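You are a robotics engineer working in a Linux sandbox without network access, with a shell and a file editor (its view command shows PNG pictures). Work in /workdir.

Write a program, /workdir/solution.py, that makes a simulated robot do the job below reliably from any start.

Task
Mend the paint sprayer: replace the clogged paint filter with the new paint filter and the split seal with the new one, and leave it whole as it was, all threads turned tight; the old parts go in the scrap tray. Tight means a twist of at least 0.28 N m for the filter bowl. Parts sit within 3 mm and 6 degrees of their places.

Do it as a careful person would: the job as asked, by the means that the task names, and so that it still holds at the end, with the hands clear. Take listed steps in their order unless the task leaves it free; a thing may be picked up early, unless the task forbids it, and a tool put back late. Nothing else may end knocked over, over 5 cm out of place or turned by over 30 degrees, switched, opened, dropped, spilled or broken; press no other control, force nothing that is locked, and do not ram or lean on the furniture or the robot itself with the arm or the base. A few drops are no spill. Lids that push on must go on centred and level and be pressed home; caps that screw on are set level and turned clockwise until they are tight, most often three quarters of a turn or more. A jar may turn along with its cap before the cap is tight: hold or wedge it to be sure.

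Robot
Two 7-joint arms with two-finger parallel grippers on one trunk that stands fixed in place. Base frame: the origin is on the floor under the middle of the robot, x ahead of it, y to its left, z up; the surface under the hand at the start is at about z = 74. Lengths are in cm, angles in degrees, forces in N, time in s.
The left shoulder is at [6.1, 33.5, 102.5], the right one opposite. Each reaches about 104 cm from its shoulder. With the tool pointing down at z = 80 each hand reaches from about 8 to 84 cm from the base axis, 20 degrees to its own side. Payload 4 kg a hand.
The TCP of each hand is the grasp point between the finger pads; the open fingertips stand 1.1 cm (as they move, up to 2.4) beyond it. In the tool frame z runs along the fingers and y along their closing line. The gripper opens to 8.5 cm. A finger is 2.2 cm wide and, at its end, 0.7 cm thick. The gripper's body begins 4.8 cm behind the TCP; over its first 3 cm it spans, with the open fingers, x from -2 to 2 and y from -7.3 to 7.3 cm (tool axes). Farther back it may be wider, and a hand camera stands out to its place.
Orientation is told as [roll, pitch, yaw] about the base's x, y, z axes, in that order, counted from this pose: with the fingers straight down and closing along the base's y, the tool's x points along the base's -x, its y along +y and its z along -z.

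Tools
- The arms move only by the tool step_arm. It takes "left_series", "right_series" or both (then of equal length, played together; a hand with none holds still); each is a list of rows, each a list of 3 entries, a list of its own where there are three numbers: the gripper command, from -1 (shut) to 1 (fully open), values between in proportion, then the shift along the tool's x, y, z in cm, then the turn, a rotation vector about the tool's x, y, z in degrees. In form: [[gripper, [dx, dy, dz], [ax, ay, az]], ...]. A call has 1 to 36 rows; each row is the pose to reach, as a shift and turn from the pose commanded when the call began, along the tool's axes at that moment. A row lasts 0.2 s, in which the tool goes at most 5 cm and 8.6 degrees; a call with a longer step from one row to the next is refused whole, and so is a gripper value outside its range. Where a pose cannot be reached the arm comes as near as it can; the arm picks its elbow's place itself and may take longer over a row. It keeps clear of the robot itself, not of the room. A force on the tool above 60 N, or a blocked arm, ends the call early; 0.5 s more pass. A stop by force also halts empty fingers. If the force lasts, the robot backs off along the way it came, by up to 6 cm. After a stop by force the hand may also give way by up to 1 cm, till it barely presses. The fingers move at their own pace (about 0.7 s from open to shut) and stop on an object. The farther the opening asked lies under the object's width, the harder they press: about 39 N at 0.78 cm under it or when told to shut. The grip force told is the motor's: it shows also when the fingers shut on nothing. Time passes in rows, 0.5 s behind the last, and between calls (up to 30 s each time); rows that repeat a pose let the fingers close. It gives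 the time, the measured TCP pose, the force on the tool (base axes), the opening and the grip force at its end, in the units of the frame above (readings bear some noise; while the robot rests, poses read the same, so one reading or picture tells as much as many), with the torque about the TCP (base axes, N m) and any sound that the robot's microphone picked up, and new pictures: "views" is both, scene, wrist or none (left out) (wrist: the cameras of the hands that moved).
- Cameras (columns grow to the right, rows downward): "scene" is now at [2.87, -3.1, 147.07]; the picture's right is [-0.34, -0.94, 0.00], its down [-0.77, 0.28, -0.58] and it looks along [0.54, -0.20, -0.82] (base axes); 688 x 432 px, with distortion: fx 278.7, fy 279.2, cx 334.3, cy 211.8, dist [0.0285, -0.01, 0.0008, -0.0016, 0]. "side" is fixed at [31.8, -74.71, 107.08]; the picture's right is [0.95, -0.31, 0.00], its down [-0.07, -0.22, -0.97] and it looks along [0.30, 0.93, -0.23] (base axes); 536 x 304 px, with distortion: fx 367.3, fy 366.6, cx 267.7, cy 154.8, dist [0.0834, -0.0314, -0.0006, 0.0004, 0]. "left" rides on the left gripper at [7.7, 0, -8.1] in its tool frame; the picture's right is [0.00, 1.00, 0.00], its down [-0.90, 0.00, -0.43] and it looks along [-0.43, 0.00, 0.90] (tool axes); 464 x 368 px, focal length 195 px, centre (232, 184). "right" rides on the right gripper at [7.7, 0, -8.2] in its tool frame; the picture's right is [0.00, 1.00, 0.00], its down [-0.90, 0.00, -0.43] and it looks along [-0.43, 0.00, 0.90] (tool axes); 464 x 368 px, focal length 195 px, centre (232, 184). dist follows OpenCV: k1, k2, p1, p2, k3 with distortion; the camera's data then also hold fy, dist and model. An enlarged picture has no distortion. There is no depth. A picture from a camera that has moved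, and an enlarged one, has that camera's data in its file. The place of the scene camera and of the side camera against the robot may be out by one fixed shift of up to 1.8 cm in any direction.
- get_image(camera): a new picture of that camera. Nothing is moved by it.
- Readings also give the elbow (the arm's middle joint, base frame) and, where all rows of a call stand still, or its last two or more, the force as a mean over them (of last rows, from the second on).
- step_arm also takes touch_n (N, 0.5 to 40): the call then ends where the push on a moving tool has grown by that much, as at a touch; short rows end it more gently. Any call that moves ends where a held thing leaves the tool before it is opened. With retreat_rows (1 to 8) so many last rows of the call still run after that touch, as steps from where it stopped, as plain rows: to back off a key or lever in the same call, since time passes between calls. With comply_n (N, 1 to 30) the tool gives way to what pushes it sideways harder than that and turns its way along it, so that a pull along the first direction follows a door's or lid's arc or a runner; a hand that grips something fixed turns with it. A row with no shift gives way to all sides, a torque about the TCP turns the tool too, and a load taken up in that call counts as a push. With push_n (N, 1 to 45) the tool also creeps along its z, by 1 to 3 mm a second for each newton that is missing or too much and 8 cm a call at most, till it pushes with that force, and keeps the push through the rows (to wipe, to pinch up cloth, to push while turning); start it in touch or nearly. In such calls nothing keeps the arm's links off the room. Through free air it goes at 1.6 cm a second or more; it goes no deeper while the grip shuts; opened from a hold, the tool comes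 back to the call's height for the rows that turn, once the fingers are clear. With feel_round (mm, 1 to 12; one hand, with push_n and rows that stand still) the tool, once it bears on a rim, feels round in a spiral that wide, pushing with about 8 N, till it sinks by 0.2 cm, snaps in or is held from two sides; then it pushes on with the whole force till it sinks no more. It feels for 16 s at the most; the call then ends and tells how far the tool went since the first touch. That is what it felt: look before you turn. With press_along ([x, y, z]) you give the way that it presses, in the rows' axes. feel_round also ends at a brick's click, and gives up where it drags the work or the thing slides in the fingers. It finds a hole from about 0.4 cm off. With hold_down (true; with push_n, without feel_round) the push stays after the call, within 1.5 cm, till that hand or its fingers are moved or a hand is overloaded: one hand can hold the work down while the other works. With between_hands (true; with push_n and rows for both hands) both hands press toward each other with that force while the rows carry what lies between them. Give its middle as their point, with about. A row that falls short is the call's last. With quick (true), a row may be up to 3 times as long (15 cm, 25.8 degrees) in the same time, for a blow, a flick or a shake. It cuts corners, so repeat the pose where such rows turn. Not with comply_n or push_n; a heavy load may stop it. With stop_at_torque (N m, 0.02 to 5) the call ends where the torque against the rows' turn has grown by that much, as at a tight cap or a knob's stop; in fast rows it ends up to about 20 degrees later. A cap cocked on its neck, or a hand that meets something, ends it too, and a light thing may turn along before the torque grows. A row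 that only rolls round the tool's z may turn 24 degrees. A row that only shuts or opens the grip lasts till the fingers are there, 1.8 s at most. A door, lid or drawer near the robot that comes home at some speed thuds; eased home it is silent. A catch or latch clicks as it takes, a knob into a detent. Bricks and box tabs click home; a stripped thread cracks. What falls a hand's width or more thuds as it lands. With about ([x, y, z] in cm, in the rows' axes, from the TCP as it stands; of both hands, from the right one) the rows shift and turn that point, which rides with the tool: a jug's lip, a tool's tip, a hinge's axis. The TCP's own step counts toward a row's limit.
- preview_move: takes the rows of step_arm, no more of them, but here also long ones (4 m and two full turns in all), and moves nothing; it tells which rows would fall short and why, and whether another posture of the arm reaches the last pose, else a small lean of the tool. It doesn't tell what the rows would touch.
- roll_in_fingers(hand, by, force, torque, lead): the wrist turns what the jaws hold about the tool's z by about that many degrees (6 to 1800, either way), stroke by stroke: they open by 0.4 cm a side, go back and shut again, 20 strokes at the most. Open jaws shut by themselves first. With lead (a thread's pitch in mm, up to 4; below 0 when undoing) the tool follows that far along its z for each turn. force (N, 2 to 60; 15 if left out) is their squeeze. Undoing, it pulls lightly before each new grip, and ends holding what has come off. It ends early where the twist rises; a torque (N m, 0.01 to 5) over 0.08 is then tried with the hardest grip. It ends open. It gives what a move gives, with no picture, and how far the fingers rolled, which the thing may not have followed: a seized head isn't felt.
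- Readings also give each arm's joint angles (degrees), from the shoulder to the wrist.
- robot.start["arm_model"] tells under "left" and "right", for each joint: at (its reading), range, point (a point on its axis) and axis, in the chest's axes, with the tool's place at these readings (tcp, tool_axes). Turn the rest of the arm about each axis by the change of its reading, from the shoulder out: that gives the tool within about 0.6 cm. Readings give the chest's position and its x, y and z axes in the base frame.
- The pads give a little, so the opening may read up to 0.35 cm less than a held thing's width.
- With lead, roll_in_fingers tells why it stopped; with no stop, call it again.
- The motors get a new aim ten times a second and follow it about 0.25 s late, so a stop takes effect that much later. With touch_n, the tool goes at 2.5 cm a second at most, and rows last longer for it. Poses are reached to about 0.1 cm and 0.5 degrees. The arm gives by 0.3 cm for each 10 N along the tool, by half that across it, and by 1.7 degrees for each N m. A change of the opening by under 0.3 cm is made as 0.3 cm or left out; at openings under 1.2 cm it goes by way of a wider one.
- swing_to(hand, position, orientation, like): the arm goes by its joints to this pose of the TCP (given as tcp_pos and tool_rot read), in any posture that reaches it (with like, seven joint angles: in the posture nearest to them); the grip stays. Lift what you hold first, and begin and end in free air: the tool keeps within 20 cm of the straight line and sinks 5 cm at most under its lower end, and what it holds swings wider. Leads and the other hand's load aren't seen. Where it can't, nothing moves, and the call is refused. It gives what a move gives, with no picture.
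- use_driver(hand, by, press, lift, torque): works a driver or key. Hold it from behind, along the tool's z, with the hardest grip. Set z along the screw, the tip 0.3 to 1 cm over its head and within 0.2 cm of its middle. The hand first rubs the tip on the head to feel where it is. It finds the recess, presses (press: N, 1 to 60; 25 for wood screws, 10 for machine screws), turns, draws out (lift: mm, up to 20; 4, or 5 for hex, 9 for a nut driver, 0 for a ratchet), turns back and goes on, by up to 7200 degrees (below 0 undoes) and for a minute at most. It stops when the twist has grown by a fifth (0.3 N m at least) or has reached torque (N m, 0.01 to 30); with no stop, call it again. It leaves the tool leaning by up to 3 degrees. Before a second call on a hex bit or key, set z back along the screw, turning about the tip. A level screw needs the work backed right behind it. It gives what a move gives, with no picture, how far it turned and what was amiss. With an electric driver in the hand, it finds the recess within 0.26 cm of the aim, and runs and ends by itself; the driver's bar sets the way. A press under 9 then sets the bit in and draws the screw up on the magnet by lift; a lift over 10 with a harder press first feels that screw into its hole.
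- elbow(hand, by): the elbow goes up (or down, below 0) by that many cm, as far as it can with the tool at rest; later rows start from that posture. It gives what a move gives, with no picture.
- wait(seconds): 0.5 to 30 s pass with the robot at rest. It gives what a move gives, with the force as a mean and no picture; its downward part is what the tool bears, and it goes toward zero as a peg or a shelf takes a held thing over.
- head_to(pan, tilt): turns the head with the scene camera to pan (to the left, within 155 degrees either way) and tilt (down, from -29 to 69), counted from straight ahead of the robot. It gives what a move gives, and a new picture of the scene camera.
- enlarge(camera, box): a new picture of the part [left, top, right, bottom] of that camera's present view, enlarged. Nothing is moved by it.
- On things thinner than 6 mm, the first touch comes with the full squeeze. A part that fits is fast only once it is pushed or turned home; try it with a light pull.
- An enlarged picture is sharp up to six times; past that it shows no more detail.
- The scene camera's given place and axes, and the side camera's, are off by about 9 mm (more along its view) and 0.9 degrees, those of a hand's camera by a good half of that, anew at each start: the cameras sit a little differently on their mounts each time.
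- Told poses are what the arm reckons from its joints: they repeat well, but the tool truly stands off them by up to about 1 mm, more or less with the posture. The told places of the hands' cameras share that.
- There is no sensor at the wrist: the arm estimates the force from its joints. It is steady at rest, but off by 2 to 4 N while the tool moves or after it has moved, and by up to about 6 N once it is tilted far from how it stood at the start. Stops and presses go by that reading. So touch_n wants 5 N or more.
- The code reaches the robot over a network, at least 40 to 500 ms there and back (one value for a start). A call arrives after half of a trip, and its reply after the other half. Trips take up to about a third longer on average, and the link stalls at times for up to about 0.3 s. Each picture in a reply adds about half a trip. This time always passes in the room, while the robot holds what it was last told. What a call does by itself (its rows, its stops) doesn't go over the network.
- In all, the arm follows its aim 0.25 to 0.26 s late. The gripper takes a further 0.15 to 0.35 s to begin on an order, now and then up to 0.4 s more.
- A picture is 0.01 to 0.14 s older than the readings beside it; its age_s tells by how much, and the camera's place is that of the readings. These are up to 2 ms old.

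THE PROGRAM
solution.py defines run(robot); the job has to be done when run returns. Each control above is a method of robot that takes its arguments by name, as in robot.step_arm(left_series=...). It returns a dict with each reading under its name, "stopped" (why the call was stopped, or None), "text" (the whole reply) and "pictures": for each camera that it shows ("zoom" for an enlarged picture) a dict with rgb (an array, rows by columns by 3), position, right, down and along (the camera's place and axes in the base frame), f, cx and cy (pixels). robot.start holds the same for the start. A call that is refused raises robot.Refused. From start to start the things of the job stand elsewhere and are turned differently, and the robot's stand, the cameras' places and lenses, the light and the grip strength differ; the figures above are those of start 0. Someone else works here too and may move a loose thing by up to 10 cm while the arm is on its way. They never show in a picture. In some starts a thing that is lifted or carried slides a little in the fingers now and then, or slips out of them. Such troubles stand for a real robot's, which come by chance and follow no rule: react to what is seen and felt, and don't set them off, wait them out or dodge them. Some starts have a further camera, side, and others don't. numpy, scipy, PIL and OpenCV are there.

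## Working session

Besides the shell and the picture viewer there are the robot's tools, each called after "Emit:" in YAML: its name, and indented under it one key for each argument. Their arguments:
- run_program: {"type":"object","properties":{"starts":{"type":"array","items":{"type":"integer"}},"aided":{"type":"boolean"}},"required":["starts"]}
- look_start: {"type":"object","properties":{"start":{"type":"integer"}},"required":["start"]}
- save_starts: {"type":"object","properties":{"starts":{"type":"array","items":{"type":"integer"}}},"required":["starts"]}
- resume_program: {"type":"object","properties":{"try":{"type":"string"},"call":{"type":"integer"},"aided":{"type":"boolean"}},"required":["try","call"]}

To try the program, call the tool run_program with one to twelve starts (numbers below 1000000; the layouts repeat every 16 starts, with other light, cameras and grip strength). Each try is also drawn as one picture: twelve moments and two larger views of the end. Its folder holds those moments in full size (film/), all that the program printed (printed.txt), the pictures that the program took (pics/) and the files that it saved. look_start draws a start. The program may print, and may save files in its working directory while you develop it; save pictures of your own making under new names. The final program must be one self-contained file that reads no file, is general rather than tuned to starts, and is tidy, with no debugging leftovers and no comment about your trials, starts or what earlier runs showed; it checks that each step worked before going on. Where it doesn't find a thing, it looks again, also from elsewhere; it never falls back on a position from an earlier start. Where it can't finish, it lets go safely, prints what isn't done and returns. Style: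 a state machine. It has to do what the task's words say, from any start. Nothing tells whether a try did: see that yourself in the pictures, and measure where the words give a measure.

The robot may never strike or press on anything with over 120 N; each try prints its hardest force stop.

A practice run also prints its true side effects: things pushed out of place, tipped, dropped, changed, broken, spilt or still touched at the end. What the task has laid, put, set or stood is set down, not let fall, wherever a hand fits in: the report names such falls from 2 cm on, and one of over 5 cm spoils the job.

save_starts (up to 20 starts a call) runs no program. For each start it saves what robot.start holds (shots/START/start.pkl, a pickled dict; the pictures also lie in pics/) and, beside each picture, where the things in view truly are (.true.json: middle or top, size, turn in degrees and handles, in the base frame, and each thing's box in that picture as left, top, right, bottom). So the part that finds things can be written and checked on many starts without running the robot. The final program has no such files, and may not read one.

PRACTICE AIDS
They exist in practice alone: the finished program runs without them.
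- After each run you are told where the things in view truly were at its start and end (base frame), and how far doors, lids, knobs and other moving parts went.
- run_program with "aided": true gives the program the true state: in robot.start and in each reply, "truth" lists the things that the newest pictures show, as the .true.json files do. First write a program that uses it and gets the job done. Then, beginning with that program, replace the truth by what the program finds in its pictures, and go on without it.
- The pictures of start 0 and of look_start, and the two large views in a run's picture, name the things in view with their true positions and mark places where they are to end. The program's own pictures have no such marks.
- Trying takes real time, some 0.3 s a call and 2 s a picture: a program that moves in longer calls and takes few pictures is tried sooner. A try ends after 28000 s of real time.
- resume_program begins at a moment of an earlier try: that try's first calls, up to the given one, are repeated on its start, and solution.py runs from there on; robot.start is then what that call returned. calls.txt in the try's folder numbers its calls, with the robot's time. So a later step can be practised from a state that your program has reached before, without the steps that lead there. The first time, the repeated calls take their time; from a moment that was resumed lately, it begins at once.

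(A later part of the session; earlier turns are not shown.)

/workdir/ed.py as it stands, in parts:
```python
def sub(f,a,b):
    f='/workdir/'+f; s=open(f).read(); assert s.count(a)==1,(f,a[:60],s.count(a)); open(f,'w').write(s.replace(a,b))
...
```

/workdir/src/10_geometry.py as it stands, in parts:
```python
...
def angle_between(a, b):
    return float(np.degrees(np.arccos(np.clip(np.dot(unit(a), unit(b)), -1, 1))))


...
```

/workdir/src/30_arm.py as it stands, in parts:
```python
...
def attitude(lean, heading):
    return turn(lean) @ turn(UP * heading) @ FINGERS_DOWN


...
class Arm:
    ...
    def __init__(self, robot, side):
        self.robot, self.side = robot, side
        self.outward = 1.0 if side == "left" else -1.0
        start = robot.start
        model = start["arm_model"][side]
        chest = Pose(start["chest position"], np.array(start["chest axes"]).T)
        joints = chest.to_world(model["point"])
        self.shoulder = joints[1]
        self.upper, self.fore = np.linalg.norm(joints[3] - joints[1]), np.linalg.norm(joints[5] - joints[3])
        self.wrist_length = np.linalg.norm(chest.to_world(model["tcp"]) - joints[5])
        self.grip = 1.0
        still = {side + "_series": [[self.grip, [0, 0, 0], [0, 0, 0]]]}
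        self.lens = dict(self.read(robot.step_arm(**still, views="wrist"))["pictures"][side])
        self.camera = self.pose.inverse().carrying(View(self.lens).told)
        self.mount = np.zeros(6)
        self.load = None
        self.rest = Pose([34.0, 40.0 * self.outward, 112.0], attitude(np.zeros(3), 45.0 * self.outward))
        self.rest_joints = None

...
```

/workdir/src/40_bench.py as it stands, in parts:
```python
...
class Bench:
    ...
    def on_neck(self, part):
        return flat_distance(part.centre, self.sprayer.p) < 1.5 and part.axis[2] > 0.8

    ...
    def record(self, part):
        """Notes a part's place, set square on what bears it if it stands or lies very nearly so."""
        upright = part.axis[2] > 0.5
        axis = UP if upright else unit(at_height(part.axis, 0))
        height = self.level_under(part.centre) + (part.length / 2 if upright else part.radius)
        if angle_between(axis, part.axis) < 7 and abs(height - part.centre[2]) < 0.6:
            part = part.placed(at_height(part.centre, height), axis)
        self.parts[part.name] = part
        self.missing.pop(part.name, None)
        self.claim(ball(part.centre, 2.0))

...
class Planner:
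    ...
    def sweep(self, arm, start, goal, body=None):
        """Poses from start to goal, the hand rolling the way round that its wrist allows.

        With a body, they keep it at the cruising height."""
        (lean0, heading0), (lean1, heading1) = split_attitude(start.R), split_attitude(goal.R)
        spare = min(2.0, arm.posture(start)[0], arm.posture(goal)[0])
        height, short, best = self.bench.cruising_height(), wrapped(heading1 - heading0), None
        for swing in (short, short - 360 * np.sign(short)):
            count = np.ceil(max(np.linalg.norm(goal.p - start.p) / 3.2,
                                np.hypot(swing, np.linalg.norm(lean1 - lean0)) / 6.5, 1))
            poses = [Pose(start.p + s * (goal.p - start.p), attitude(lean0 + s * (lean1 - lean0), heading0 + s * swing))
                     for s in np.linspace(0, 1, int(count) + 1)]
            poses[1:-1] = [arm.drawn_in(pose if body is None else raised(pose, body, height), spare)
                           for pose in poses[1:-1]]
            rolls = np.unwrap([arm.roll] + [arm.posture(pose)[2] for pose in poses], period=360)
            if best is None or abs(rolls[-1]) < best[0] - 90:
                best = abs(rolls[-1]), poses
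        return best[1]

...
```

```bash
cd /workdir && cat runs/030_start115/log.txt | cut -c1-260 | head -80
```

```text
[  2    2.1   0.3] STATE survey
[  6    8.3   0.7] STATE calibrate
[ 18   25.1   1.6] mount left [-0.17 -0.15 -0.75  0.27  0.29 -0.16] [ 66.47 -12.48  76.72] 6 0.019
[ 20   33.1   1.8] UNWIND [62.3, 32.0, 122.8, 97.6, -27.0, 100.0, -164.9] [-33.0, -3.1, -17.0, 95.7, -1.1, 87.4, 151.3]
[ 33   68.7   2.7] mount right [ 0.35  0.27  0.3   0.16 -0.35 -0.27] [ 66.49 -12.67  76.66] 6 0.028
[ 33   68.7   2.7] STATE chart
[ 39   82.5   3.4] bowl share 0.74 [59.03 -0.02 89.97]
[ 51  106.3   4.8] see new filter [75.39 -0.82 78.52] [ 0. -0.  1.] 0.85 2 truth ([75.6, -0.6, 77.6], 0)
[ 51  106.3   5.1] see new filter [75.46 -0.95 78.3 ] [0.01 0.01 1.  ] 0.73 1 truth ([75.6, -0.6, 77.6], 0)
[ 51  106.3   5.8] see new filter [75.52 -0.65 77.93] [ 0. -0.  1.] 0.93 3 truth ([75.6, -0.6, 77.6], 0)
[ 51  106.3   5.8] STATE decide
[ 51  106.3   5.8] STATE find_part
[ 53  110.3   6.5] see new filter [75.61 -0.59 77.66] [-0.  0.  1.] 0.94 2 truth ([75.6, -0.6, 77.6], 0)
[ 55  113.3   7.5] see new filter [75.6  -0.61 77.61] [0.01 0.01 1.  ] 0.98 3 truth ([75.6, -0.6, 77.6], 0)
[ 55  113.3   7.5] STATE decide
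[ 55  113.3   7.5] STATE take_off_bowl
[ 57  116.3   8.3] GRIP bowl left slant 0 at [59.03 -0.02 89.43] lean [0. 0.] hd 75 posture [ 8.3 74.3 67.1 10.2] risk 0.0 part [59.03 -0.02 84.6 ] truth ([59.0, 0.0, 84.6], 0)
[ 60  121.4   8.4] see bowl [59.01  0.05 84.6 ] [0. 0. 1.] 0.79 1 truth ([59.0, 0.0, 84.6], 0)
[ 66  193.2   8.5] roll_in_fingers {'hand': 'left', 'by': -1480.0, 'force': 30, 'lead': -2} -> ['fingers rolled: -790.0', 'strokes: 5']
[ 67  267.0   8.5] roll_in_fingers {'hand': 'left', 'by': -690.0, 'force': 30, 'lead': -2} -> ['fingers rolled: -690.0', 'strokes: 5']
[ 72  275.8   9.5] see bowl [59.03 -0.1  95.02] [ 0.01 -0.01  1.  ] 0.83 1 truth ([59.0, 0.0, 95.1], 0)
[ 72  275.8   9.6] sight bowl [ 0.06 -0.07  5.05] [-0.01  0.   -1.  ] neck [58.76  0.29 74.  ] 0.25
[ 73  281.2   9.9] HOVER bowl [69.43 25.18 79.4 ] [ 0. -0.  1.] lean [-1. -0.] hd -90 posture [   8.4   69.3 -102.6    9.9] risk 5.3 open 4.88
[ 79  291.7   9.9] LOWER gap -0.01 F [-0.7  1.4 -1.2] open 4.88
[ 82  295.2  11.0] see bowl [69.3  25.06 79.41] [ 0.   -0.01  1.  ] 0.71 1 truth ([69.4, 25.1, 79.4], 0)
[ 82  295.2  11.0] STATE decide
[ 82  295.2  11.0] STATE scrap_filter
[ 82  295.2  11.6] GRIP old filter right slant 45 at [59.41 -1.45 88.18] lean [43. 12.] hd -75 posture [  12.7   65.6 -112.3   38.8] risk 0.0 part [59.03 -0.02 84.4 ] truth ([59.0, 0.0, 84.4], 0)
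[ 84  304.6  11.7] UNWIND [70.0, 25.0, 119.6, 97.4, -21.5, 95.5, -174.9] [-33.0, -3.1, -17.0, 95.7, -1.1, 87.4, 151.3]
[ 87  325.9  11.8] see old filter [59.09 -0.14 84.4 ] [0. 0. 1.] 0.75 1 truth ([59.0, 0.0, 84.4], 0)
[ 98  344.9  11.9] POSTURE right [ 60.08 -23.3   81.6 ] [63.9, 55.0, 50.7, 114.7, 34.4, 3.3, 77.8] [ 32.  49. -34.  95.]
[ 98  344.9  11.9] HOVER old filter [ 63.29 -25.29  75.58] [-0.85  0.53  0.  ] lean [-24. -38.] hd -32 posture [ 31.6  49.  -26.4 101.2] risk 11.6 open 2.33
[ 99  344.9  12.0] tray 0.88 0.3
[105  355.1  12.0] LOWER gap 0.09 F [ 0.  -1.1  2. ] open 2.33
[109  362.6  12.6] see old filter [ 63.   -25.81  76.03] [-0.85  0.53 -0.02] 1.0 2 truth ([63.0, -25.7, 75.6], 90)
[109  362.6  12.6] STATE decide
[109  362.6  12.6] STATE scrap_seal
[109  362.6  13.7] GRIP old seal right slant 0 at [59.03 -0.02 82.71] lean [0. 0.] hd -45 posture [  9.6  65.9 -96.5  11. ] risk 2.2 part [59.03 -0.02 81.04] truth ([59.0, 0.0, 81.0], 0)
[112  369.4  13.8] see old seal [59.09 -0.15 81.04] [0. 0. 1.] 0.92 1 truth ([59.0, 0.0, 81.0], 0)
[121  386.1  14.0] HOVER old seal [ 59.6  -28.03  75.05] [0. 0. 1.] lean [0. 0.] hd -120 posture [ 19.1  46.  -43.3  14.2] risk 2.9 open 4.0
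[122  386.1  14.1] tray 1.0 0.05
[128  396.8  14.1] LOWER gap 0.0 F [-0.6 -0.3  1. ] open 4.0
[132  403.3  14.7] see old filter [ 63.   -25.83  75.99] [-0.85  0.53 -0.01] 0.99 2 truth ([63.0, -25.7, 75.6], 90)
[132  403.3  14.8] see old seal [ 59.64 -28.04  74.74] [-0.02  0.04  1.  ] 0.94 1 truth ([59.6, -27.9, 74.6], 0)
[132  403.3  14.8] STATE decide
[132  403.3  14.8] STATE fit_seal
[132  403.3  15.8] GRIP new seal right slant 0 at [ 66.49 -12.67  78.31] lean [0. 0.] hd -120 posture [  8.9  63.2 -34.8  11.4] risk 1.5 part [ 66.49 -12.67  76.64] truth ([66.5, -12.5, 76.6], 0)
[135  409.1  15.8] see new seal [ 66.52 -12.63  76.7 ] [0. 0. 1.] 1.0 1 truth ([66.5, -12.5, 76.6], 0)
[142  421.6  15.9] HOVER new seal [59.03 -0.02 81.04] [0. 0. 1.] lean [0. 0.] hd -90 posture [  9.6  65.9 -51.5  11. ] risk 2.2 open 4.12
[144  422.9  16.1] see new seal [59.01 -1.04 87.01] [0.01 0.01 1.  ] 0.97 1 truth ([59.0, -0.9, 87.0], 0)
[144  422.9  16.1] sight new seal [ 0.08 -0.03  1.66] [ 0.01  0.01 -1.  ] neck [59.05 -0.15 74.  ] 0.8
[152  435.8  16.1] LOWER gap 0.05 F [-1.1  0.8  2.8] open 4.12
[152  435.8  16.1] fit gap new seal 0.05 foot [59.05 -0.15 74.  ] nudge 0 0
[155  439.2  16.2] see new seal [59.07 -0.21 81.13] [-0.01  0.    1.  ] 1.0 1 truth ([59.0, -0.1, 81.0], 0)
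[155  439.2  16.2] STATE decide
[155  439.2  16.2] STATE fit_filter
[155  439.2  16.4] GRIP new filter right slant -30 at [74.98 -0.61 80.97] lean [  0. -30.] hd 0 posture [  10.3   38.9 -121.7   41.4] risk 0.0 part [75.6  -0.61 77.6 ] truth ([75.6, -0.6, 77.6], 0)
[158  446.2  16.5] see new filter [75.66 -0.72 77.71] [0.01 0.   1.  ] 0.96 1 truth ([75.6, -0.6, 77.6], 0)
[165  459.8  16.6] HOVER new filter [59.03 -0.02 84.4 ] [-0.  0.  1.] lean [  0. -30.] hd 0 posture [ 22.   37.8 -97.1  53.6] risk 0.0 open 2.35
[167  460.8  16.8] see new filter [58.87 -0.11 89.14] [-0.01  0.    1.  ] 0.9 1 truth ([59.0, -0.1, 88.9], 0)
[167  460.8  16.9] sight new filter [ 1.19 -0.01  2.99] [-0.49  0.   -0.87] neck [59.05 -0.11 74.  ] 0.53
[177  474.3  16.9] LOWER gap 0.83 F [-0.1  0.4  0.7] open 2.35
[177  474.3  16.9] fit gap new filter 0.83 foot [59.05 -0.11 74.  ] nudge 0 0
[178  491.9  16.9] after feel_round 0.13 [-0.16  0.07  0.13] [-1.4 -0.4  6.8]
[181  495.7  17.1] see new filter [59.04 -0.04 84.57] [0. 0. 1.] 0.8 1 truth ([59.0, 0.0, 84.4], 0)
[181  495.7  17.1] STATE decide
[181  495.7  17.1] STATE put_on_bowl
[181  495.7  17.2] GRIP bowl left slant 0 at [69.3  25.06 84.23] lean [0. 0.] hd 45 posture [  8.4  69.4 121.6  10.7] risk 0.2 part [69.3  25.06 79.4 ] truth ([69.4, 25.1, 79.4], 0)
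[185  506.0  17.3] see bowl [69.43 25.15 79.35] [0. 0. 1.] 0.76 1 truth ([69.4, 25.1, 79.4], 0)
[191  519.1  17.3] HOVER bowl [59.03 -0.02 85.4 ] [0. 0. 1.] lean [0. 0.] hd 30 posture [  8.   75.4 112.2  10.1] risk 0.0 open 4.88
[193  520.4  18.4] see bowl [60.76  1.04 94.83] [0.01 0.01 1.  ] 0.85 1 truth ([60.7, 1.0, 94.9], 1)
[193  520.4  18.5] sight bowl [-0.02 -0.05  4.87] [-0.01  0.   -1.  ] neck [58.93 -0.13 74.  ] 0.98
[203  538.0  18.5] LOWER gap 0.17 F [-0.1  0.1 -1.8] open 4.88
[203  538.0  18.5] fit gap bowl 0.17 foot [58.93 -0.13 74.  ] nudge 0 0
[204  602.5  18.5] roll_in_fingers {'hand': 'left', 'by': 1800, 'force': 30, 'lead': 2, 'torque': 0.5} -> ['fingers rolled: 780.0', 'strokes: 5']
[205  667.0  18.5] roll_in_fingers {'hand': 'left', 'by': 1800, 'force': 30, 'lead': 2, 'torque': 0.5} -> ['fingers rolled: 720.0', 'strokes: 5']
[206  690.0  18.5] roll_in_fingers {'hand': 'left', 'by': 1800, 'force': 30, 'lead': 2, 'torque': 0.5} -> ['fingers rolled: 1.0', 'strokes: 2', 'stopped: the twist at the wrist rose to the torque asked for']
[209  693.4  19.6] see bowl [58.91  0.06 84.56] [-0.  0.  1.] 0.82 1 truth ([59.0, 0.0, 84.6], 0)
[209  693.4  19.6] PRINT The bowl has not come down on its thread.
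[209  693.4  19.6] STATE take_off_bowl
```

```bash
cd /workdir && grep -h "see bowl" runs/030_start*/log.txt | cut -c1-200 | awk '{print}' | head -150 | tail -110; grep -h -B3 -A6 "UNWIND" runs/030_start*/log.txt | cut -c1-250 | head -60
```

```text
[203  569.0  19.5] see bowl [58.59  1.88 94.86] [0.   0.01 1.  ] 0.86 1 truth ([58.5, 1.8, 94.9], 0)
[219  744.2  20.6] see bowl [59.05  0.04 84.54] [0. 0. 1.] 0.83 1 truth ([59.0, 0.0, 84.6], 0)
[224  754.6  21.6] see bowl [59.06  0.07 84.51] [ 0. -0.  1.] 0.82 1 truth ([59.0, 0.0, 84.6], 0)
[240  939.2  22.7] see bowl [59.02 -0.05 95.54] [-0. -0.  1.] 0.8 1 truth ([59.0, 0.0, 95.6], 0)
[251  967.2  24.1] see bowl [49.12 21.56 79.39] [ 0. -0.  1.] 0.78 1 truth ([49.0, 21.6, 79.4], 0)
[254  971.9  24.4] see bowl [49.16 21.57 79.39] [ 0. -0.  1.] 0.76 1 truth ([49.0, 21.6, 79.4], 0)
[263  988.8  25.5] see bowl [59.53  1.9  94.92] [ 0.01 -0.01  1.  ] 0.8 1 truth ([59.4, 1.9, 94.9], 1)
[278 1162.1  26.7] see bowl [59.1   0.01 84.54] [ 0. -0.  1.] 0.77 1 truth ([59.0, 0.0, 84.6], 0)
[283 1172.2  27.5] see bowl [59.09  0.03 84.54] [ 0. -0.  1.] 0.8 1 truth ([59.0, 0.0, 84.6], 0)
[299 1353.5  28.8] see bowl [58.97 -0.19 95.1 ] [-0. -0.  1.] 0.74 1 truth ([59.0, -0.1, 95.1], 0)
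[310 1380.5  30.3] see bowl [49.34 21.62 79.34] [0. 0. 1.] 0.79 1 truth ([49.3, 21.6, 79.4], 0)
[313 1385.5  30.6] see bowl [49.35 21.64 79.37] [0. 0. 1.] 0.75 1 truth ([49.3, 21.6, 79.4], 0)
[321 1401.1  31.9] see bowl [58.6   1.87 94.77] [0. 0. 1.] 0.88 1 truth ([58.5, 1.8, 94.8], 0)
[337 1579.3  33.1] see bowl [59.06  0.02 84.54] [0. 0. 1.] 0.83 1 truth ([59.0, 0.0, 84.6], 0)
[342 1589.3  33.9] see bowl [59.08  0.03 84.54] [ 0. -0.  1.] 0.81 1 truth ([59.0, 0.0, 84.6], 0)
[357 1757.2  35.0] see bowl [59.01 -0.14 95.05] [-0. -0.  1.] 0.8 1 truth ([59.0, -0.1, 95.0], 0)
[365 1778.9  36.5] see bowl [49.25 21.56 79.35] [0. 0. 1.] 0.77 1 truth ([49.2, 21.5, 79.4], 0)
[368 1783.8  36.7] see bowl [49.25 21.56 79.36] [0. 0. 1.] 0.78 1 truth ([49.2, 21.5, 79.4], 0)
[382 1807.6  37.9] see bowl [58.49  2.05 94.91] [ 0.01 -0.01  1.  ] 0.86 1 truth ([58.4, 2.0, 94.9], 1)
[397 1980.0  39.1] see bowl [59.03  0.05 84.54] [0. 0. 1.] 0.83 1 truth ([59.0, 0.0, 84.6], 0)
[ 61  146.7   7.4] see bowl [63.98 10.08 84.58] [-0. -0.  1.] 0.75 1 truth ([64.0, 10.0, 84.6], 0)
[ 74  313.4   8.6] see bowl [63.92 10.04 95.08] [ 0. -0.  1.] 0.78 1 truth ([64.0, 10.0, 95.1], 0)
[ 84  333.8  10.0] see bowl [56.39 34.21 79.39] [ 0. -0.  1.] 0.72 1 truth ([56.5, 34.2, 79.4], 0)
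[193  554.9  16.2] see bowl [56.43 34.27 79.4 ] [ 0. -0.  1.] 0.8 1 truth ([56.5, 34.2, 79.4], 0)
[207  577.8  17.3] see bowl [64.69 11.97 94.83] [-0.   -0.01  1.  ] 0.81 1 truth ([64.7, 11.9, 94.8], 1)
[220  747.6  18.4] see bowl [63.95 10.11 84.6 ] [ 0. -0.  1.] 0.77 1 truth ([64.0, 10.0, 84.6], 0)
[225  757.1  19.0] see bowl [63.9  10.1  84.54] [ 0. -0.  1.] 0.8 1 truth ([64.0, 10.0, 84.6], 0)
[238  914.2  20.1] see bowl [64.   10.05 95.07] [ 0. -0.  1.] 0.78 1 truth ([64.0, 10.0, 95.1], 0)
[249  941.8  21.4] see bowl [57.65 34.11 79.33] [ 0. -0.  1.] 0.73 1 truth ([57.8, 34.0, 79.4], 0)
[252  946.3  21.5] see bowl [57.65 34.12 79.35] [ 0. -0.  1.] 0.74 1 truth ([57.8, 34.0, 79.4], 0)
[263  965.6  22.7] see bowl [63.72 12.16 94.93] [ 0. -0.  1.] 0.86 1 truth ([63.8, 12.0, 95.0], 0)
[279 1137.4  23.9] see bowl [63.9  10.1  84.55] [ 0. -0.  1.] 0.76 1 truth ([64.0, 10.0, 84.6], 0)
[284 1147.1  24.5] see bowl [63.93 10.11 84.52] [ 0. -0.  1.] 0.74 1 truth ([64.0, 10.0, 84.6], 0)
[293 1310.8  25.8] see bowl [63.91 10.03 95.14] [ 0. -0.  1.] 0.76 1 truth ([63.9, 10.0, 95.1], 0)
[304 1337.3  27.2] see bowl [56.25 34.15 79.38] [ 0. -0.  1.] 0.77 1 truth ([56.4, 34.0, 79.4], 0)
[307 1342.7  27.4] see bowl [56.29 34.13 79.37] [ 0. -0.  1.] 0.73 1 truth ([56.4, 34.0, 79.4], 0)
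[320 1363.9  28.6] see bowl [64.27 12.09 94.89] [-0.  0.  1.] 0.82 1 truth ([64.3, 12.0, 94.9], 0)
[336 1536.8  29.9] see bowl [63.95 10.14 84.54] [ 0. -0.  1.] 0.77 1 truth ([64.0, 10.0, 84.6], 0)
[341 1546.7  30.6] see bowl [63.9  10.12 84.53] [ 0. -0.  1.] 0.76 1 truth ([64.0, 10.0, 84.6], 0)
[351 1709.4  31.8] see bowl [63.93  9.99 95.11] [ 0. -0.  1.] 0.79 1 truth ([64.0, 9.9, 95.1], 0)
[362 1736.2  33.1] see bowl [56.2  34.21 79.37] [ 0. -0.  1.] 0.74 1 truth ([56.3, 34.1, 79.4], 0)
[365 1741.4  33.3] see bowl [56.23 34.21 79.35] [ 0. -0.  1.] 0.76 1 truth ([56.3, 34.1, 79.4], 0)
[380 1765.3  34.5] see bowl [64.23 12.15 94.82] [-0. -0.  1.] 0.82 1 truth ([64.2, 12.0, 94.9], 0)
[392 1935.0  35.7] see bowl [63.96 10.14 84.55] [ 0. -0.  1.] 0.78 1 truth ([64.0, 10.0, 84.6], 0)
[ 59  119.2   7.6] see bowl [59.04  5.01 84.63] [0. 0. 1.] 0.85 1 truth ([59.0, 5.0, 84.6], 0)
[ 69  271.4   8.7] see bowl [59.03  4.9  95.09] [ 0.   -0.01  1.  ] 0.85 1 truth ([59.0, 5.0, 95.1], 0)
[ 79  290.1  10.2] see bowl [57.58 28.84 79.43] [ 0. -0.  1.] 0.71 1 truth ([57.6, 28.9, 79.4], 0)
[176  483.3  16.9] see bowl [57.56 29.   79.36] [0. 0. 1.] 0.81 1 truth ([57.6, 28.9, 79.4], 0)
[184  497.1  17.9] see bowl [59.98  5.41 96.31] [ 0.01 -0.    1.  ] 0.79 1 truth ([59.9, 5.4, 96.3], 1)
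[199  665.5  19.1] see bowl [58.99  5.02 84.62] [-0.  0.  1.] 0.83 1 truth ([59.0, 5.0, 84.6], 0)
[ 59  117.2   7.5] see bowl [59.    4.97 84.64] [-0. -0.  1.] 0.77 1 truth ([59.0, 5.0, 84.6], 0)
[ 71  270.1   8.5] see bowl [58.83  4.87 95.1 ] [-0. -0.  1.] 0.8 1 truth ([59.0, 4.9, 95.1], 0)
[ 81  288.6   9.9] see bowl [62.14 30.23 79.45] [-0. -0.  1.] 0.77 1 truth ([62.2, 30.3, 79.4], 0)
[188  467.5  17.0] see bowl [62.25 30.29 79.44] [ 0. -0.  1.] 0.76 1 truth ([62.2, 30.3, 79.4], 0)
[200  485.1  18.0] see bowl [60.62  6.03 94.92] [0. 0. 1.] 0.82 1 truth ([60.6, 6.1, 94.9], 0)
[216  653.0  19.2] see bowl [58.98  4.98 84.65] [ 0. -0.  1.] 0.77 1 truth ([59.0, 5.0, 84.6], 0)
[ 57  109.2   8.1] see bowl [59.07  5.05 84.6 ] [0. 0. 1.] 0.79 1 truth ([59.0, 5.0, 84.6], 0)
[ 66  260.4   9.3] see bowl [59.01  4.91 95.  ] [ 0. -0.  1.] 0.8 1 truth ([59.0, 5.0, 95.1], 0)
[ 77  283.9  10.6] see bowl [69.51  3.74 79.4 ] [0. 0. 1.] 0.76 1 truth ([69.5, 3.7, 79.4], 0)
[191  491.7  17.4] see bowl [69.58  3.68 79.36] [0. 0. 1.] 0.83 1 truth ([69.5, 3.7, 79.4], 0)
[201  506.6  18.4] see bowl [60.76  5.84 94.87] [-0.  0.  1.] 0.78 1 truth ([60.7, 5.8, 94.9], 0)
[216  676.2  19.7] see bowl [59.04  5.03 84.6 ] [ 0. -0.  1.] 0.8 1 truth ([59.0, 5.0, 84.6], 0)
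[221  686.3  20.6] see bowl [59.36  5.75 83.78] [0. 0. 1.] 0.32 1 truth ([59.0, 5.0, 84.6], 0)
[226  696.3  22.7] see bowl [59.03  5.04 84.57] [-0. -0.  1.] 0.83 2 truth ([59.0, 5.0, 84.6], 0)
[228  700.5  25.7] see bowl [59.01  4.99 84.56] [0. 0. 1.] 0.8 3 truth ([59.0, 5.0, 84.6], 0)
[231  707.3  25.9] see bowl [59.03  5.06 84.56] [0. 0. 1.] 0.81 1 truth ([59.0, 5.0, 84.6], 0)
[240  730.9  26.9] see bowl [59.02  5.03 84.59] [0. 0. 1.] 0.8 1 truth ([59.0, 5.0, 84.6], 0)
[245  741.0  27.8] see bowl [59.06  5.04 84.57] [0. 0. 1.] 0.78 1 truth ([59.0, 5.0, 84.6], 0)
[257  902.1  28.9] see bowl [59.12  4.91 95.03] [ 0. -0.  1.] 0.79 1 truth ([59.0, 5.0, 95.1], 0)
[267  921.2  30.3] see bowl [51.62 29.01 79.33] [ 0. -0.  1.] 0.71 1 truth ([51.6, 29.0, 79.4], 0)
[271  930.9  30.6] see bowl [51.64 29.12 79.34] [0. 0. 1.] 0.78 1 truth ([51.6, 29.0, 79.4], 0)
[286  951.9  31.7] see bowl [59.14  7.02 94.89] [0.   0.01 1.  ] 0.82 1 truth ([59.1, 6.9, 95.0], 0)
[302 1149.8  33.0] see bowl [58.97  5.04 84.51] [-0.  0.  1.] 0.84 1 truth ([59.0, 5.0, 84.6], 0)
[307 1158.6  33.7] see bowl [59.    5.07 84.55] [0. 0. 1.] 0.81 1 truth ([59.0, 5.0, 84.6], 0)
[323 1343.6  35.0] see bowl [59.07  4.95 95.08] [ 0. -0.  1.] 0.76 1 truth ([59.0, 5.0, 95.1], 0)
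[334 1368.2  36.3] see bowl [51.57 28.9  79.32] [0. 0. 1.] 0.74 1 truth ([51.5, 28.8, 79.4], 0)
[337 1372.1  36.5] see bowl [51.57 28.9  79.36] [0. 0. 1.] 0.71 1 truth ([51.5, 28.8, 79.4], 0)
[350 1391.0  37.7] see bowl [59.13  6.91 94.77] [0.01 0.   1.  ] 0.8 1 truth ([59.1, 6.8, 94.8], 1)
[365 1576.8  39.0] see bowl [58.97  5.03 84.5 ] [-0.  0.  1.] 0.83 1 truth ([59.0, 5.0, 84.6], 0)
[ 57  108.5   7.9] see bowl [58.97  4.98 84.57] [ 0. -0.  1.] 0.76 1 truth ([59.0, 5.0, 84.6], 0)
[ 65  257.7   9.1] see bowl [58.91  4.96 95.07] [0. 0. 1.] 0.76 1 truth ([58.9, 5.0, 95.1], 0)
[ 75  275.9  10.5] see bowl [52.67 28.93 79.4 ] [0. 0. 1.] 0.77 1 truth ([52.7, 29.0, 79.4], 0)
[183  474.8  17.9] see bowl [52.64 28.99 79.39] [-0. -0.  1.] 0.74 1 truth ([52.7, 29.0, 79.4], 0)
[198  495.4  18.9] see bowl [60.39  6.45 94.77] [-0.01  0.    1.  ] 0.77 1 truth ([60.4, 6.4, 94.7], 1)
[208  658.7  20.1] see bowl [59.    4.98 84.63] [ 0. -0.  1.] 0.8 1 truth ([59.0, 5.0, 84.6], 0)
[ 76  185.7  13.1] see bowl [58.87  4.95 84.5 ] [ 0. -0.  1.] 0.76 1 truth ([59.0, 5.0, 84.6], 0)
[ 88  340.5  14.3] see bowl [58.89  5.   95.05] [0. 0. 1.] 0.78 1 truth ([59.0, 5.0, 95.1], 0)
[ 98  362.8  15.6] see bowl [51.42 29.03 79.38] [0. 0. 1.] 0.69 1 truth ([51.5, 29.0, 79.4], 0)
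[210  606.0  22.0] see bowl [51.38 29.02 79.35] [ 0. -0.  1.] 0.76 1 truth ([51.5, 29.0, 79.4], 0)
[224  631.0  23.2] see bowl [60.32  6.45 94.83] [ 0. -0.  1.] 0.84 1 truth ([60.4, 6.5, 94.9], 0)
[240  808.0  24.3] see bowl [58.89  4.93 84.56] [ 0. -0.  1.] 0.78 1 truth ([59.0, 5.0, 84.6], 0)
[245  818.4  25.0] see bowl [58.88  4.95 84.53] [-0. -0.  1.] 0.77 1 truth ([59.0, 5.0, 84.6], 0)
[258  984.5  26.1] see bowl [58.9   5.02 95.  ] [0. 0. 1.] 0.81 1 truth ([59.0, 5.0, 95.0], 0)
[269 1012.0  27.4] see bowl [52.56 29.01 79.38] [ 0. -0.  1.] 0.77 1 truth ([52.7, 29.0, 79.4], 0)
[272 1016.9  27.6] see bowl [52.56 28.98 79.38] [ 0. -0.  1.] 0.7 1 truth ([52.7, 29.0, 79.4], 0)
[283 1037.6  28.8] see bowl [59.9   6.69 94.85] [ 0. -0.  1.] 0.81 1 truth ([60.0, 6.7, 94.9], 0)
[297 1209.7  30.0] see bowl [58.87  4.94 84.56] [ 0. -0.  1.] 0.78 1 truth ([59.0, 5.0, 84.6], 0)
[302 1220.2  30.7] see bowl [58.89  4.96 84.55] [-0. -0.  1.] 0.75 1 truth ([59.0, 5.0, 84.6], 0)
[322 1416.1  32.0] see bowl [58.94  5.02 94.98] [0. 0. 1.] 0.83 1 truth ([59.0, 5.0, 95.0], 0)
[333 1443.0  33.4] see bowl [52.63 29.08 79.34] [ 0. -0.  1.] 0.75 1 truth ([52.7, 29.1, 79.4], 0)
[336 1447.8  33.6] see bowl [52.62 29.07 79.36] [ 0. -0.  1.] 0.63 1 truth ([52.7, 29.1, 79.4], 0)
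[348 1469.4  34.9] see bowl [58.88  6.94 94.85] [0.   0.01 1.  ] 0.87 1 truth ([59.0, 7.0, 94.9], 0)
[364 1646.0  36.1] see bowl [58.88  4.95 84.52] [ 0. -0.  1.] 0.81 1 truth ([59.0, 5.0, 84.6], 0)
[369 1656.5  36.9] see bowl [58.89  4.97 84.49] [ 0. -0.  1.] 0.77 1 truth ([59.0, 5.0, 84.6], 0)
[381 1814.9  38.1] see bowl [58.85  4.97 95.02] [-0. -0.  1.] 0.79 1 truth ([58.9, 5.0, 95.1], 0)
[392 1843.7  39.4] see bowl [51.35 28.99 79.37] [ 0. -0.  1.] 0.77 1 truth ([51.5, 29.0, 79.4], 0)
[395 1848.8  39.6] see bowl [51.38 28.96 79.36] [ 0. -0.  1.] 0.71 1 truth ([51.5, 29.0, 79.4], 0)
[403 1865.1  40.8] see bowl [59.39  7.07 94.88] [-0.   -0.01  1.  ] 0.79 1 truth ([59.5, 7.1, 94.9], 0)
[417 2042.8  42.0] see bowl [58.89  4.97 84.54] [-0. -0.  1.] 0.76 1 truth ([59.0, 5.0, 84.6], 0)
[ 58  114.6  10.1] see bowl [58.98  5.01 84.54] [-0.  0.  1.] 0.8 1 truth ([59.0, 5.0, 84.6], 0)
[  2    2.2   0.3] STATE survey
[  6    8.6   0.7] STATE calibrate
[ 18   26.8   1.7] mount left [-0.2   0.07  0.56 -0.44 -0.81  0.06] [66.56 -2.4  76.72] 6 0.017
[ 19   33.0   1.8] UNWIND [63.2, 31.8, 122.9, 97.4, -26.7, 99.8, -165.7] [-35.5, -3.4, -19.3, 96.0, -1.3, 87.0, 151.3]
[ 29   67.9   2.2] POSTURE right [55.01 -0.93 95.58] [79.6, 49.2, 65.3, 79.8, -22.4, 59.7, -51.8] [16. 67. 98. 41.]
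[ 32   71.3   2.7] mount right [-0.41 -0.55  0.65  0.06  0.   -0.24] [66.4  -2.64 76.69] 6 0.025
[ 32   71.3   2.7] STATE chart
[ 38   85.3   3.5] bowl share 0.78 [59.08 10.09 90.01]
[ 48   99.1   4.8] see new filter [ 75.68 -10.64  78.53] [-0.01 -0.01  1.  ] 0.94 2 truth ([75.7, -11.0, 77.6], 0)
[ 48   99.1   5.1] see new filter [ 75.79 -10.7   78.1 ] [ 0.   -0.01  1.  ] 0.94 1 truth ([75.7, -11.0, 77.6], 0)
--
[ 81  291.2  10.1] STATE decide
[ 81  291.2  10.1] STATE scrap_filter
[ 81  291.2  10.7] GRIP old filter right slant -45 at [57.61 10.09 88.18] lean [  0. -45.] hd 0 posture [ 20.4  46.8 -67.1  77.3] risk 0.0 part [59.08 10.09 84.4 ] truth ([59.0, 10.0, 84.4], 0)
[ 83  300.9  10.8] UNWIND [70.7, 24.4, 119.8, 97.6, -21.1, 94.9, -175.4] [-35.5, -3.4, -19.3, 96.0, -1.3, 87.0, 151.3]
[ 86  323.1  10.9] see old filter [59.08  9.73 84.4 ] [0. 0. 1.] 0.84 1 truth ([59.0, 10.0, 84.4], 0)
[ 98  343.9  11.0] HOVER old filter [69.75 13.06 75.58] [ 0. -1.  0.] lean [45.  0.] hd -90 posture [  6.5  52.7 -98.8  42.7] risk 11.7 open 2.37
[ 99  343.9  11.1] tray 0.88 0.35
[105  354.7  11.1] LOWER gap -0.05 F [ 0.   0.1 -0.8] open 2.37
[110  368.1  11.7] see old filter [69.73 13.31 75.86] [0.01 1.   0.02] 1.0 2 truth ([69.6, 13.2, 75.6], 90)
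[110  368.1  11.7] STATE decide
--
[  2    2.1   0.3] STATE survey
[  6    8.3   0.7] STATE calibrate
[ 18   25.1   1.6] mount left [-0.17 -0.15 -0.75  0.27  0.29 -0.16] [ 66.47 -12.48  76.72] 6 0.019
[ 20   33.1   1.8] UNWIND [62.3, 32.0, 122.8, 97.6, -27.0, 100.0, -164.9] [-33.0, -3.1, -17.0, 95.7, -1.1, 87.4, 151.3]
[ 33   68.7   2.7] mount right [ 0.35  0.27  0.3   0.16 -0.35 -0.27] [ 66.49 -12.67  76.66] 6 0.028
[ 33   68.7   2.7] STATE chart
[ 39   82.5   3.4] bowl share 0.74 [59.03 -0.02 89.97]
[ 51  106.3   4.8] see new filter [75.39 -0.82 78.52] [ 0. -0.  1.] 0.85 2 truth ([75.6, -0.6, 77.6], 0)
[ 51  106.3   5.1] see new filter [75.46 -0.95 78.3 ] [0.01 0.01 1.  ] 0.73 1 truth ([75.6, -0.6, 77.6], 0)
[ 51  106.3   5.8] see new filter [75.52 -0.65 77.93] [ 0. -0.  1.] 0.93 3 truth ([75.6, -0.6, 77.6], 0)
--
[ 82  295.2  11.0] STATE decide
[ 82  295.2  11.0] STATE scrap_filter
[ 82  295.2  11.6] GRIP old filter right slant 45 at [59.41 -1.45 88.18] lean [43. 12.] hd -75 posture [  12.7   65.6 -112.3   38.8] risk 0.0 part [59.03 -0.02 84.4 ] truth ([59.0, 0.0, 84.4], 0)
[ 84  304.6  11.7] UNWIND [70.0, 25.0, 119.6, 97.4, -21.5, 95.5, -174.9] [-33.0, -3.1, -17.0, 95.7, -1.1, 87.4, 151.3]
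[ 87  325.9  11.8] see old filter [59.09 -0.14 84.4 ] [0. 0. 1.] 0.75 1 truth ([59.0, 0.0, 84.4], 0)
[ 98  344.9  11.9] POSTURE right [ 60.08 -23.3   81.6 ] [63.9, 55.0, 50.7, 114.7, 34.4, 3.3, 77.8] [ 32.  49. -34.  95.]
[ 98  344.9  11.9] HOVER old filter [ 63.29 -25.29  75.58] [-0.85  0.53  0.  ] lean [-24. -38.] hd -32 posture [ 31.6  49.  -26.4 101.2] risk 11.6 open 2.33
[ 99  344.9  12.0] tray 0.88 0.3
[105  355.1  12.0] LOWER gap 0.09 F [ 0.  -1.1  2. ] open 2.33
[109  362.6  12.6] see old filter [ 63.   -25.81  76.03] [-0.85  0.53 -0.02] 1.0 2 truth ([63.0, -25.7, 75.6], 90)
--
[  2    2.1   0.4] STATE survey
[  6    8.1   0.7] STATE calibrate
[ 18   25.6   1.7] mount left [-0.21  0.29  0.14  0.59 -0.4   0.3 ] [66.43 -7.48 76.71] 6 0.032
[ 19   31.5   1.9] UNWIND [63.3, 31.8, 123.1, 98.0, -26.8, 99.3, -165.3] [7.4, -4.2, 20.1, 96.8, 1.4, 87.3, 147.4]
[ 32   67.3   2.7] mount right [-0.36 -0.19 -0.09  0.43  0.55  0.19] [66.39 -7.45 76.6 ] 6 0.04
[ 32   67.3   2.7] STATE chart
[ 38   79.8   3.4] bowl share 0.76 [58.99  5.06 90.  ]
[ 48   94.0   4.6] see new filter [ 76.04 -10.3   78.44] [ 0. -0.  1.] 0.79 1 truth ([75.9, -10.2, 78.8], 0)
[ 48   94.0   4.8] see new filter [ 76.04 -10.31  78.29] [-0.   -0.04  1.  ] 0.84 1 truth ([75.9, -10.2, 78.8], 0)
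[ 48   94.0   4.8] STATE decide
--
[ 85  295.0   9.9] STATE decide
[ 85  295.0   9.9] STATE scrap_filter
[ 85  295.0  10.6] GRIP old filter right slant 45 at [59.37  3.63 88.18] lean [43. 12.] hd -75 posture [  11.7   63.8 -108.4   39.6] risk 0.0 part [58.99  5.06 84.4 ] truth ([59.0, 5.0, 84.4], 0)
[ 87  305.0  10.7] UNWIND [70.6, 26.1, 121.6, 98.2, -22.2, 95.2, -173.8] [7.4, -4.2, 20.1, 96.8, 1.4, 87.3, 147.4]
[ 90  326.3  10.8] see old filter [58.99  5.   84.4 ] [0. 0. 1.] 0.77 1 truth ([59.0, 5.0, 84.4], 0)
```

```bash
cd /workdir && cat ed.py && python - <<'E'
from ed import *
sub('src/40_bench.py',"if angle_between(axis, part.axis) < 7 and abs(height - part.centre[2]) < 0.6:","if angle_between(axis, part.axis) < 7 and abs(height - part.centre[2]) < 0.6 and not self.on_neck(part):")
sub('src/40_bench.py',"abs(rolls[-1]) < best[0] - 90","abs(rolls[-1]) < best[0] - 20")
sub('src/30_arm.py',"attitude(np.zeros(3), 45.0 * self.outward))","attitude(np.zeros(3), 80.0 * self.outward))")
E
grep -h "POSTURE" runs/030_start*/log.txt | cut -c1-200 | head -60; grep -h "fit gap\|after feel" runs/030_start*/log.txt | grep -v bowl| cut -c1-200; grep -h "sight new" runs/030_start*/log.txt | cut -c1-200
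```

```text
def sub(f,a,b):
    f='/workdir/'+f; s=open(f).read(); assert s.count(a)==1,(f,a[:60],s.count(a)); open(f,'w').write(s.replace(a,b))
def between(f,a,b,new):
    """replace from the start of a up to (not including) b"""
    f='/workdir/'+f; s=open(f).read(); assert s.count(a)==1,(f,a,s.count(a)); i=s.index(a); j=len(s) if b is None else s.index(b,i+len(a)); open(f,'w').write(s[:i]+new+s[j:])
[ 29   67.9   2.2] POSTURE right [55.01 -0.93 95.58] [79.6, 49.2, 65.3, 79.8, -22.4, 59.7, -51.8] [16. 67. 98. 41.]
[ 98  344.9  11.9] POSTURE right [ 60.08 -23.3   81.6 ] [63.9, 55.0, 50.7, 114.7, 34.4, 3.3, 77.8] [ 32.  49. -34.  95.]
[ 95  339.5  10.9] POSTURE right [52.1  -9.43 81.54] [82.4, 53.1, 48.4, 117.4, 46.5, 7.7, 61.5] [ 33.  51. -30.  91.]
[ 99  348.8  11.3] POSTURE right [52.07 -9.41 81.55] [82.2, 52.8, 47.9, 117.3, 48.1, 8.2, 60.1] [ 33.  51. -30.  91.]
[119  403.0  14.8] POSTURE right [ 49.13 -21.11  81.09] [31.9, 37.7, 24.8, 105.3, -22.6, 41.9, 20.6] [28. 41. 15. 15.]
[ 94  339.2  11.2] POSTURE right [52.51 -6.73 81.52] [85.1, 55.3, 51.5, 115.4, 20.7, 5.7, 88.2] [ 32.  50. -32.  92.]
[110  372.6  13.5] POSTURE right [ 53.36 -11.45  81.25] [44.7, 46.5, 34.7, 90.0, -31.0, 53.4, 75.4] [ 20.  49. -39.  13.]
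[ 11   17.1   1.1] POSTURE left [55.61 -6.05 95.73] [57.1, 32.0, 26.3, 89.7, -18.3, 34.0, 5.2] [ 21.  36. -31.  27.]
[ 29   64.3   2.2] POSTURE right [70.47 -6.78 99.32] [46.4, 44.2, 53.6, 71.6, -52.3, 58.0, -49.4] [13. 45. 87.  9.]
[ 31   66.7   2.3] POSTURE right [59.46  1.66 95.67] [73.2, 54.4, 64.9, 67.6, -26.1, 65.5, -51.7] [11. 70. 93. 40.]
[112  365.6  14.3] POSTURE right [54.47 -6.59 81.18] [60.1, 60.8, 64.7, 83.2, -56.2, 71.8, 11.1] [18. 53. 38. 13.]
[122  382.1  14.6] POSTURE right [45.33 -8.73 99.2 ] [66.5, 30.5, 67.5, 96.1, -43.8, 75.9, 40.8] [23. 60. -4.  5.]
[155  430.1  16.9] POSTURE right [65.49  1.45 85.67] [56.3, 65.0, 65.4, 58.6, -54.8, 72.3, -5.3] [ 9. 61. 43. 19.]
[166  446.8  17.1] POSTURE right [58.74  4.74 92.45] [60.4, 52.5, 59.2, 67.5, -51.2, 72.3, 39.4] [12. 59. -3.  9.]
[143  476.2  18.9] POSTURE right [ 48.94 -17.61  81.12] [37.0, 38.6, 26.2, 103.7, -23.7, 43.0, 17.0] [27. 42. 19. 15.]
[  7   18.5   0.9] POSTURE left [64.31 12.08 97.52] [54.3, 52.3, 70.3, 65.6, -42.2, 77.9, -85.6] [  11.   71. -126.   23.]
[ 13   28.0   1.1] POSTURE left [52.21 27.7  96.96] [55.0, 26.5, 60.7, 102.3, -20.0, 52.8, 11.0] [ 26.  54. -31.  24.]
[155  467.6  15.8] POSTURE left [56.21 30.98 86.68] [59.3, 56.6, 56.6, 95.6, 0.6, 47.8, -93.4] [  23.   71. -140.   57.]
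[167  486.6  15.9] POSTURE left [57.85 24.1  92.65] [70.1, 43.8, 57.9, 106.4, 12.2, 30.7, -81.6] [  28.   61. -128.   68.]
[162  457.6  15.4] fit gap new seal -0.16 foot [58.89  9.79 74.  ] nudge 0 0
[193  503.6  16.2] fit gap new filter 0.07 foot [58.88  9.62 74.  ] nudge 0 0
[152  435.8  16.1] fit gap new seal 0.05 foot [59.05 -0.15 74.  ] nudge 0 0
[177  474.3  16.9] fit gap new filter 0.83 foot [59.05 -0.11 74.  ] nudge 0 0
[178  491.9  16.9] after feel_round 0.13 [-0.16  0.07  0.13] [-1.4 -0.4  6.8]
[162  447.4  15.9] fit gap new seal -0.0 foot [58.89  5.01 74.  ] nudge 0 0
[190  488.1  16.7] fit gap new filter 0.43 foot [58.65  4.95 74.  ] nudge 0 0
[191  496.1  16.7] after feel_round -0.47 [ 0.35 -0.19 -0.47] [0.5 0.3 0.8]
[154  466.8  17.1] fit gap new seal 0.01 foot [59.11  0.02 74.  ] nudge 0 0
[182  513.3  17.9] fit gap new filter 0.56 foot [59.12 -0.01 74.  ] nudge 0 0
[183  531.1  17.9] after feel_round -0.22 [-0.   -0.15 -0.22] [-1.9  3.7  7.5]
[158  478.3  15.0] fit gap new seal 0.04 foot [63.95 10.13 74.  ] nudge 0 0
[186  525.8  15.8] fit gap new filter 0.65 foot [63.82 10.02 74.  ] nudge 0 0
[187  544.0  15.8] after feel_round -0.19 [ 0.4   0.14 -0.19] [-3.4  2.2  8.8]
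[143  424.1  15.6] fit gap new seal 0.98 foot [58.98  4.94 74.  ] nudge 0 0
[144  429.5  15.6] after feel_round 0.09 [-0.12  0.2   0.09] [ 0.6 -2.   2.7]
[169  469.9  16.5] fit gap new filter 0.04 foot [59.    4.88 74.  ] nudge 0 0
[150  410.9  15.7] fit gap new seal 0.04 foot [58.94  5.06 74.  ] nudge 0 0
[181  454.1  16.6] fit gap new filter -0.02 foot [58.93  5.04 74.  ] nudge 0 0
[154  419.6  16.2] fit gap new seal 0.02 foot [59.05  5.08 74.  ] nudge 0 0
[183  458.9  17.0] fit gap new filter 0.66 foot [59.05  5.1  74.  ] nudge 0 0
[184  476.5  17.0] after feel_round -0.06 [ 0.22 -0.15 -0.06] [-6.3  6.3  8.6]
[150  421.8  16.6] fit gap new seal 0.01 foot [59.04  4.92 74.  ] nudge 0 0
[175  458.5  17.5] fit gap new filter 0.6 foot [59.    4.94 74.  ] nudge 0 0
[176  461.7  17.5] after feel_round -0.11 [-0.11  0.03 -0.11] [-1.5 -1.2 -0.2]
[176  537.0  20.8] fit gap new seal -0.02 foot [58.87  4.92 74.  ] nudge 0 0
[202  586.1  21.6] fit gap new filter 0.12 foot [58.87  4.89 74.  ] nudge 0 0
[166  443.7  19.4] fit gap new seal 0.08 foot [59.06  4.89 74.  ] nudge 0 0
[197  489.6  20.2] fit gap new filter 0.28 foot [59.04  5.01 74.  ] nudge 0 0
[150  455.6  15.2] fit gap new seal -0.04 foot [58.84 25.11 74.  ] nudge 0 0
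[176  501.0  16.3] fit gap new filter -0.12 foot [58.87 25.04 74.  ] nudge 0 0
[152  441.7  15.4] sight new seal [-0.04 -0.14  1.84] [ 0.04 -0.01 -1.  ] neck [58.89  9.79 74.  ] 0.74
[183  488.3  16.2] sight new filter [ 0.66 -0.12  3.35] [-0.26 -0.03 -0.96] neck [58.88  9.62 74.  ] 0.67
[144  422.9  16.1] sight new seal [ 0.08 -0.03  1.66] [ 0.01  0.01 -1.  ] neck [59.05 -0.15 74.  ] 0.8
[167  460.8  16.9] sight new filter [ 1.19 -0.01  2.99] [-0.49  0.   -0.87] neck [59.05 -0.11 74.  ] 0.53
[152  432.8  15.9] sight new seal [-0.06 -0.    1.77] [ 0.01 -0.   -1.  ] neck [58.89  5.01 74.  ] 0.71
[183  477.0  16.7] sight new filter [0.19 0.03 4.08] [-0.32 -0.01 -0.95] neck [58.65  4.95 74.  ] 0.71
[146  451.6  17.1] sight new seal [0.04 0.06 1.44] [ 0.  0. -1.] neck [59.11  0.02 74.  ] 0.73
[172  496.8  17.9] sight new filter [-0.65  0.05  3.55] [ 0.2   0.01 -0.98] neck [59.12 -0.01 74.  ] 0.79
[151  465.0  15.0] sight new seal [ 0.06 -0.03  1.73] [ 0.29  0.03 -0.96] neck [63.95 10.13 74.  ] 0.75
[179  513.8  15.8] sight new filter [ 0.99 -0.03  3.41] [-0.54 -0.01 -0.84] neck [63.82 10.02 74.  ] 0.6
[133  411.2  15.6] sight new seal [-0.06 -0.1   1.62] [ 0. -0. -1.] neck [58.98  4.94 74.  ] 0.75
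[162  458.1  16.4] sight new filter [-0.02 -0.08  3.58] [-0.02 -0.01 -1.  ] neck [59.    4.88 74.  ] 0.85
[140  396.5  15.7] sight new seal [ 0.14 -0.03  1.66] [ 0.02 -0.02 -1.  ] neck [58.94  5.06 74.  ] 0.69
[171  439.4  16.6] sight new filter [-0.38 -0.01  3.54] [ 0.2  -0.   -0.98] neck [58.93  5.04 74.  ] 0.74
[146  406.7  16.2] sight new seal [-0.03  0.05  1.71] [ 0.03 -0.01 -1.  ] neck [59.05  5.08 74.  ] 0.7
[175  446.9  17.0] sight new filter [-0.54  0.07  3.45] [ 0.2  -0.01 -0.98] neck [59.05  5.1  74.  ] 0.74
[141  408.5  16.6] sight new seal [-0.11 -0.01  1.68] [ 0.03  0.01 -1.  ] neck [59.04  4.92 74.  ] 0.69
[168  448.0  17.4] sight new filter [-0.66 -0.02  3.55] [ 0.2   0.01 -0.98] neck [59.    4.94 74.  ] 0.71
[168  521.5  20.8] sight new seal [0.08 0.   1.66] [ 0.01  0.01 -1.  ] neck [58.87  4.92 74.  ] 0.76
[194  570.8  21.5] sight new filter [1.71 0.06 3.65] [-0.7   0.   -0.72] neck [58.87  4.89 74.  ] 0.63
[156  429.1  19.4] sight new seal [-0.09  0.07  1.6 ] [ 0. -0. -1.] neck [59.06  4.89 74.  ] 0.72
[187  476.0  20.2] sight new filter [1.13 0.09 2.89] [-0.5   0.   -0.87] neck [59.04  5.01 74.  ] 0.61
[143  442.5  15.2] sight new seal [ 0.11 -0.03  1.77] [ 0.   -0.02 -1.  ] neck [58.84 25.11 74.  ] 0.78
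[169  487.9  16.3] sight new filter [-1.82  0.01  3.7 ] [ 0.75 -0.01 -0.66] neck [58.87 25.04 74.  ] 0.0
```

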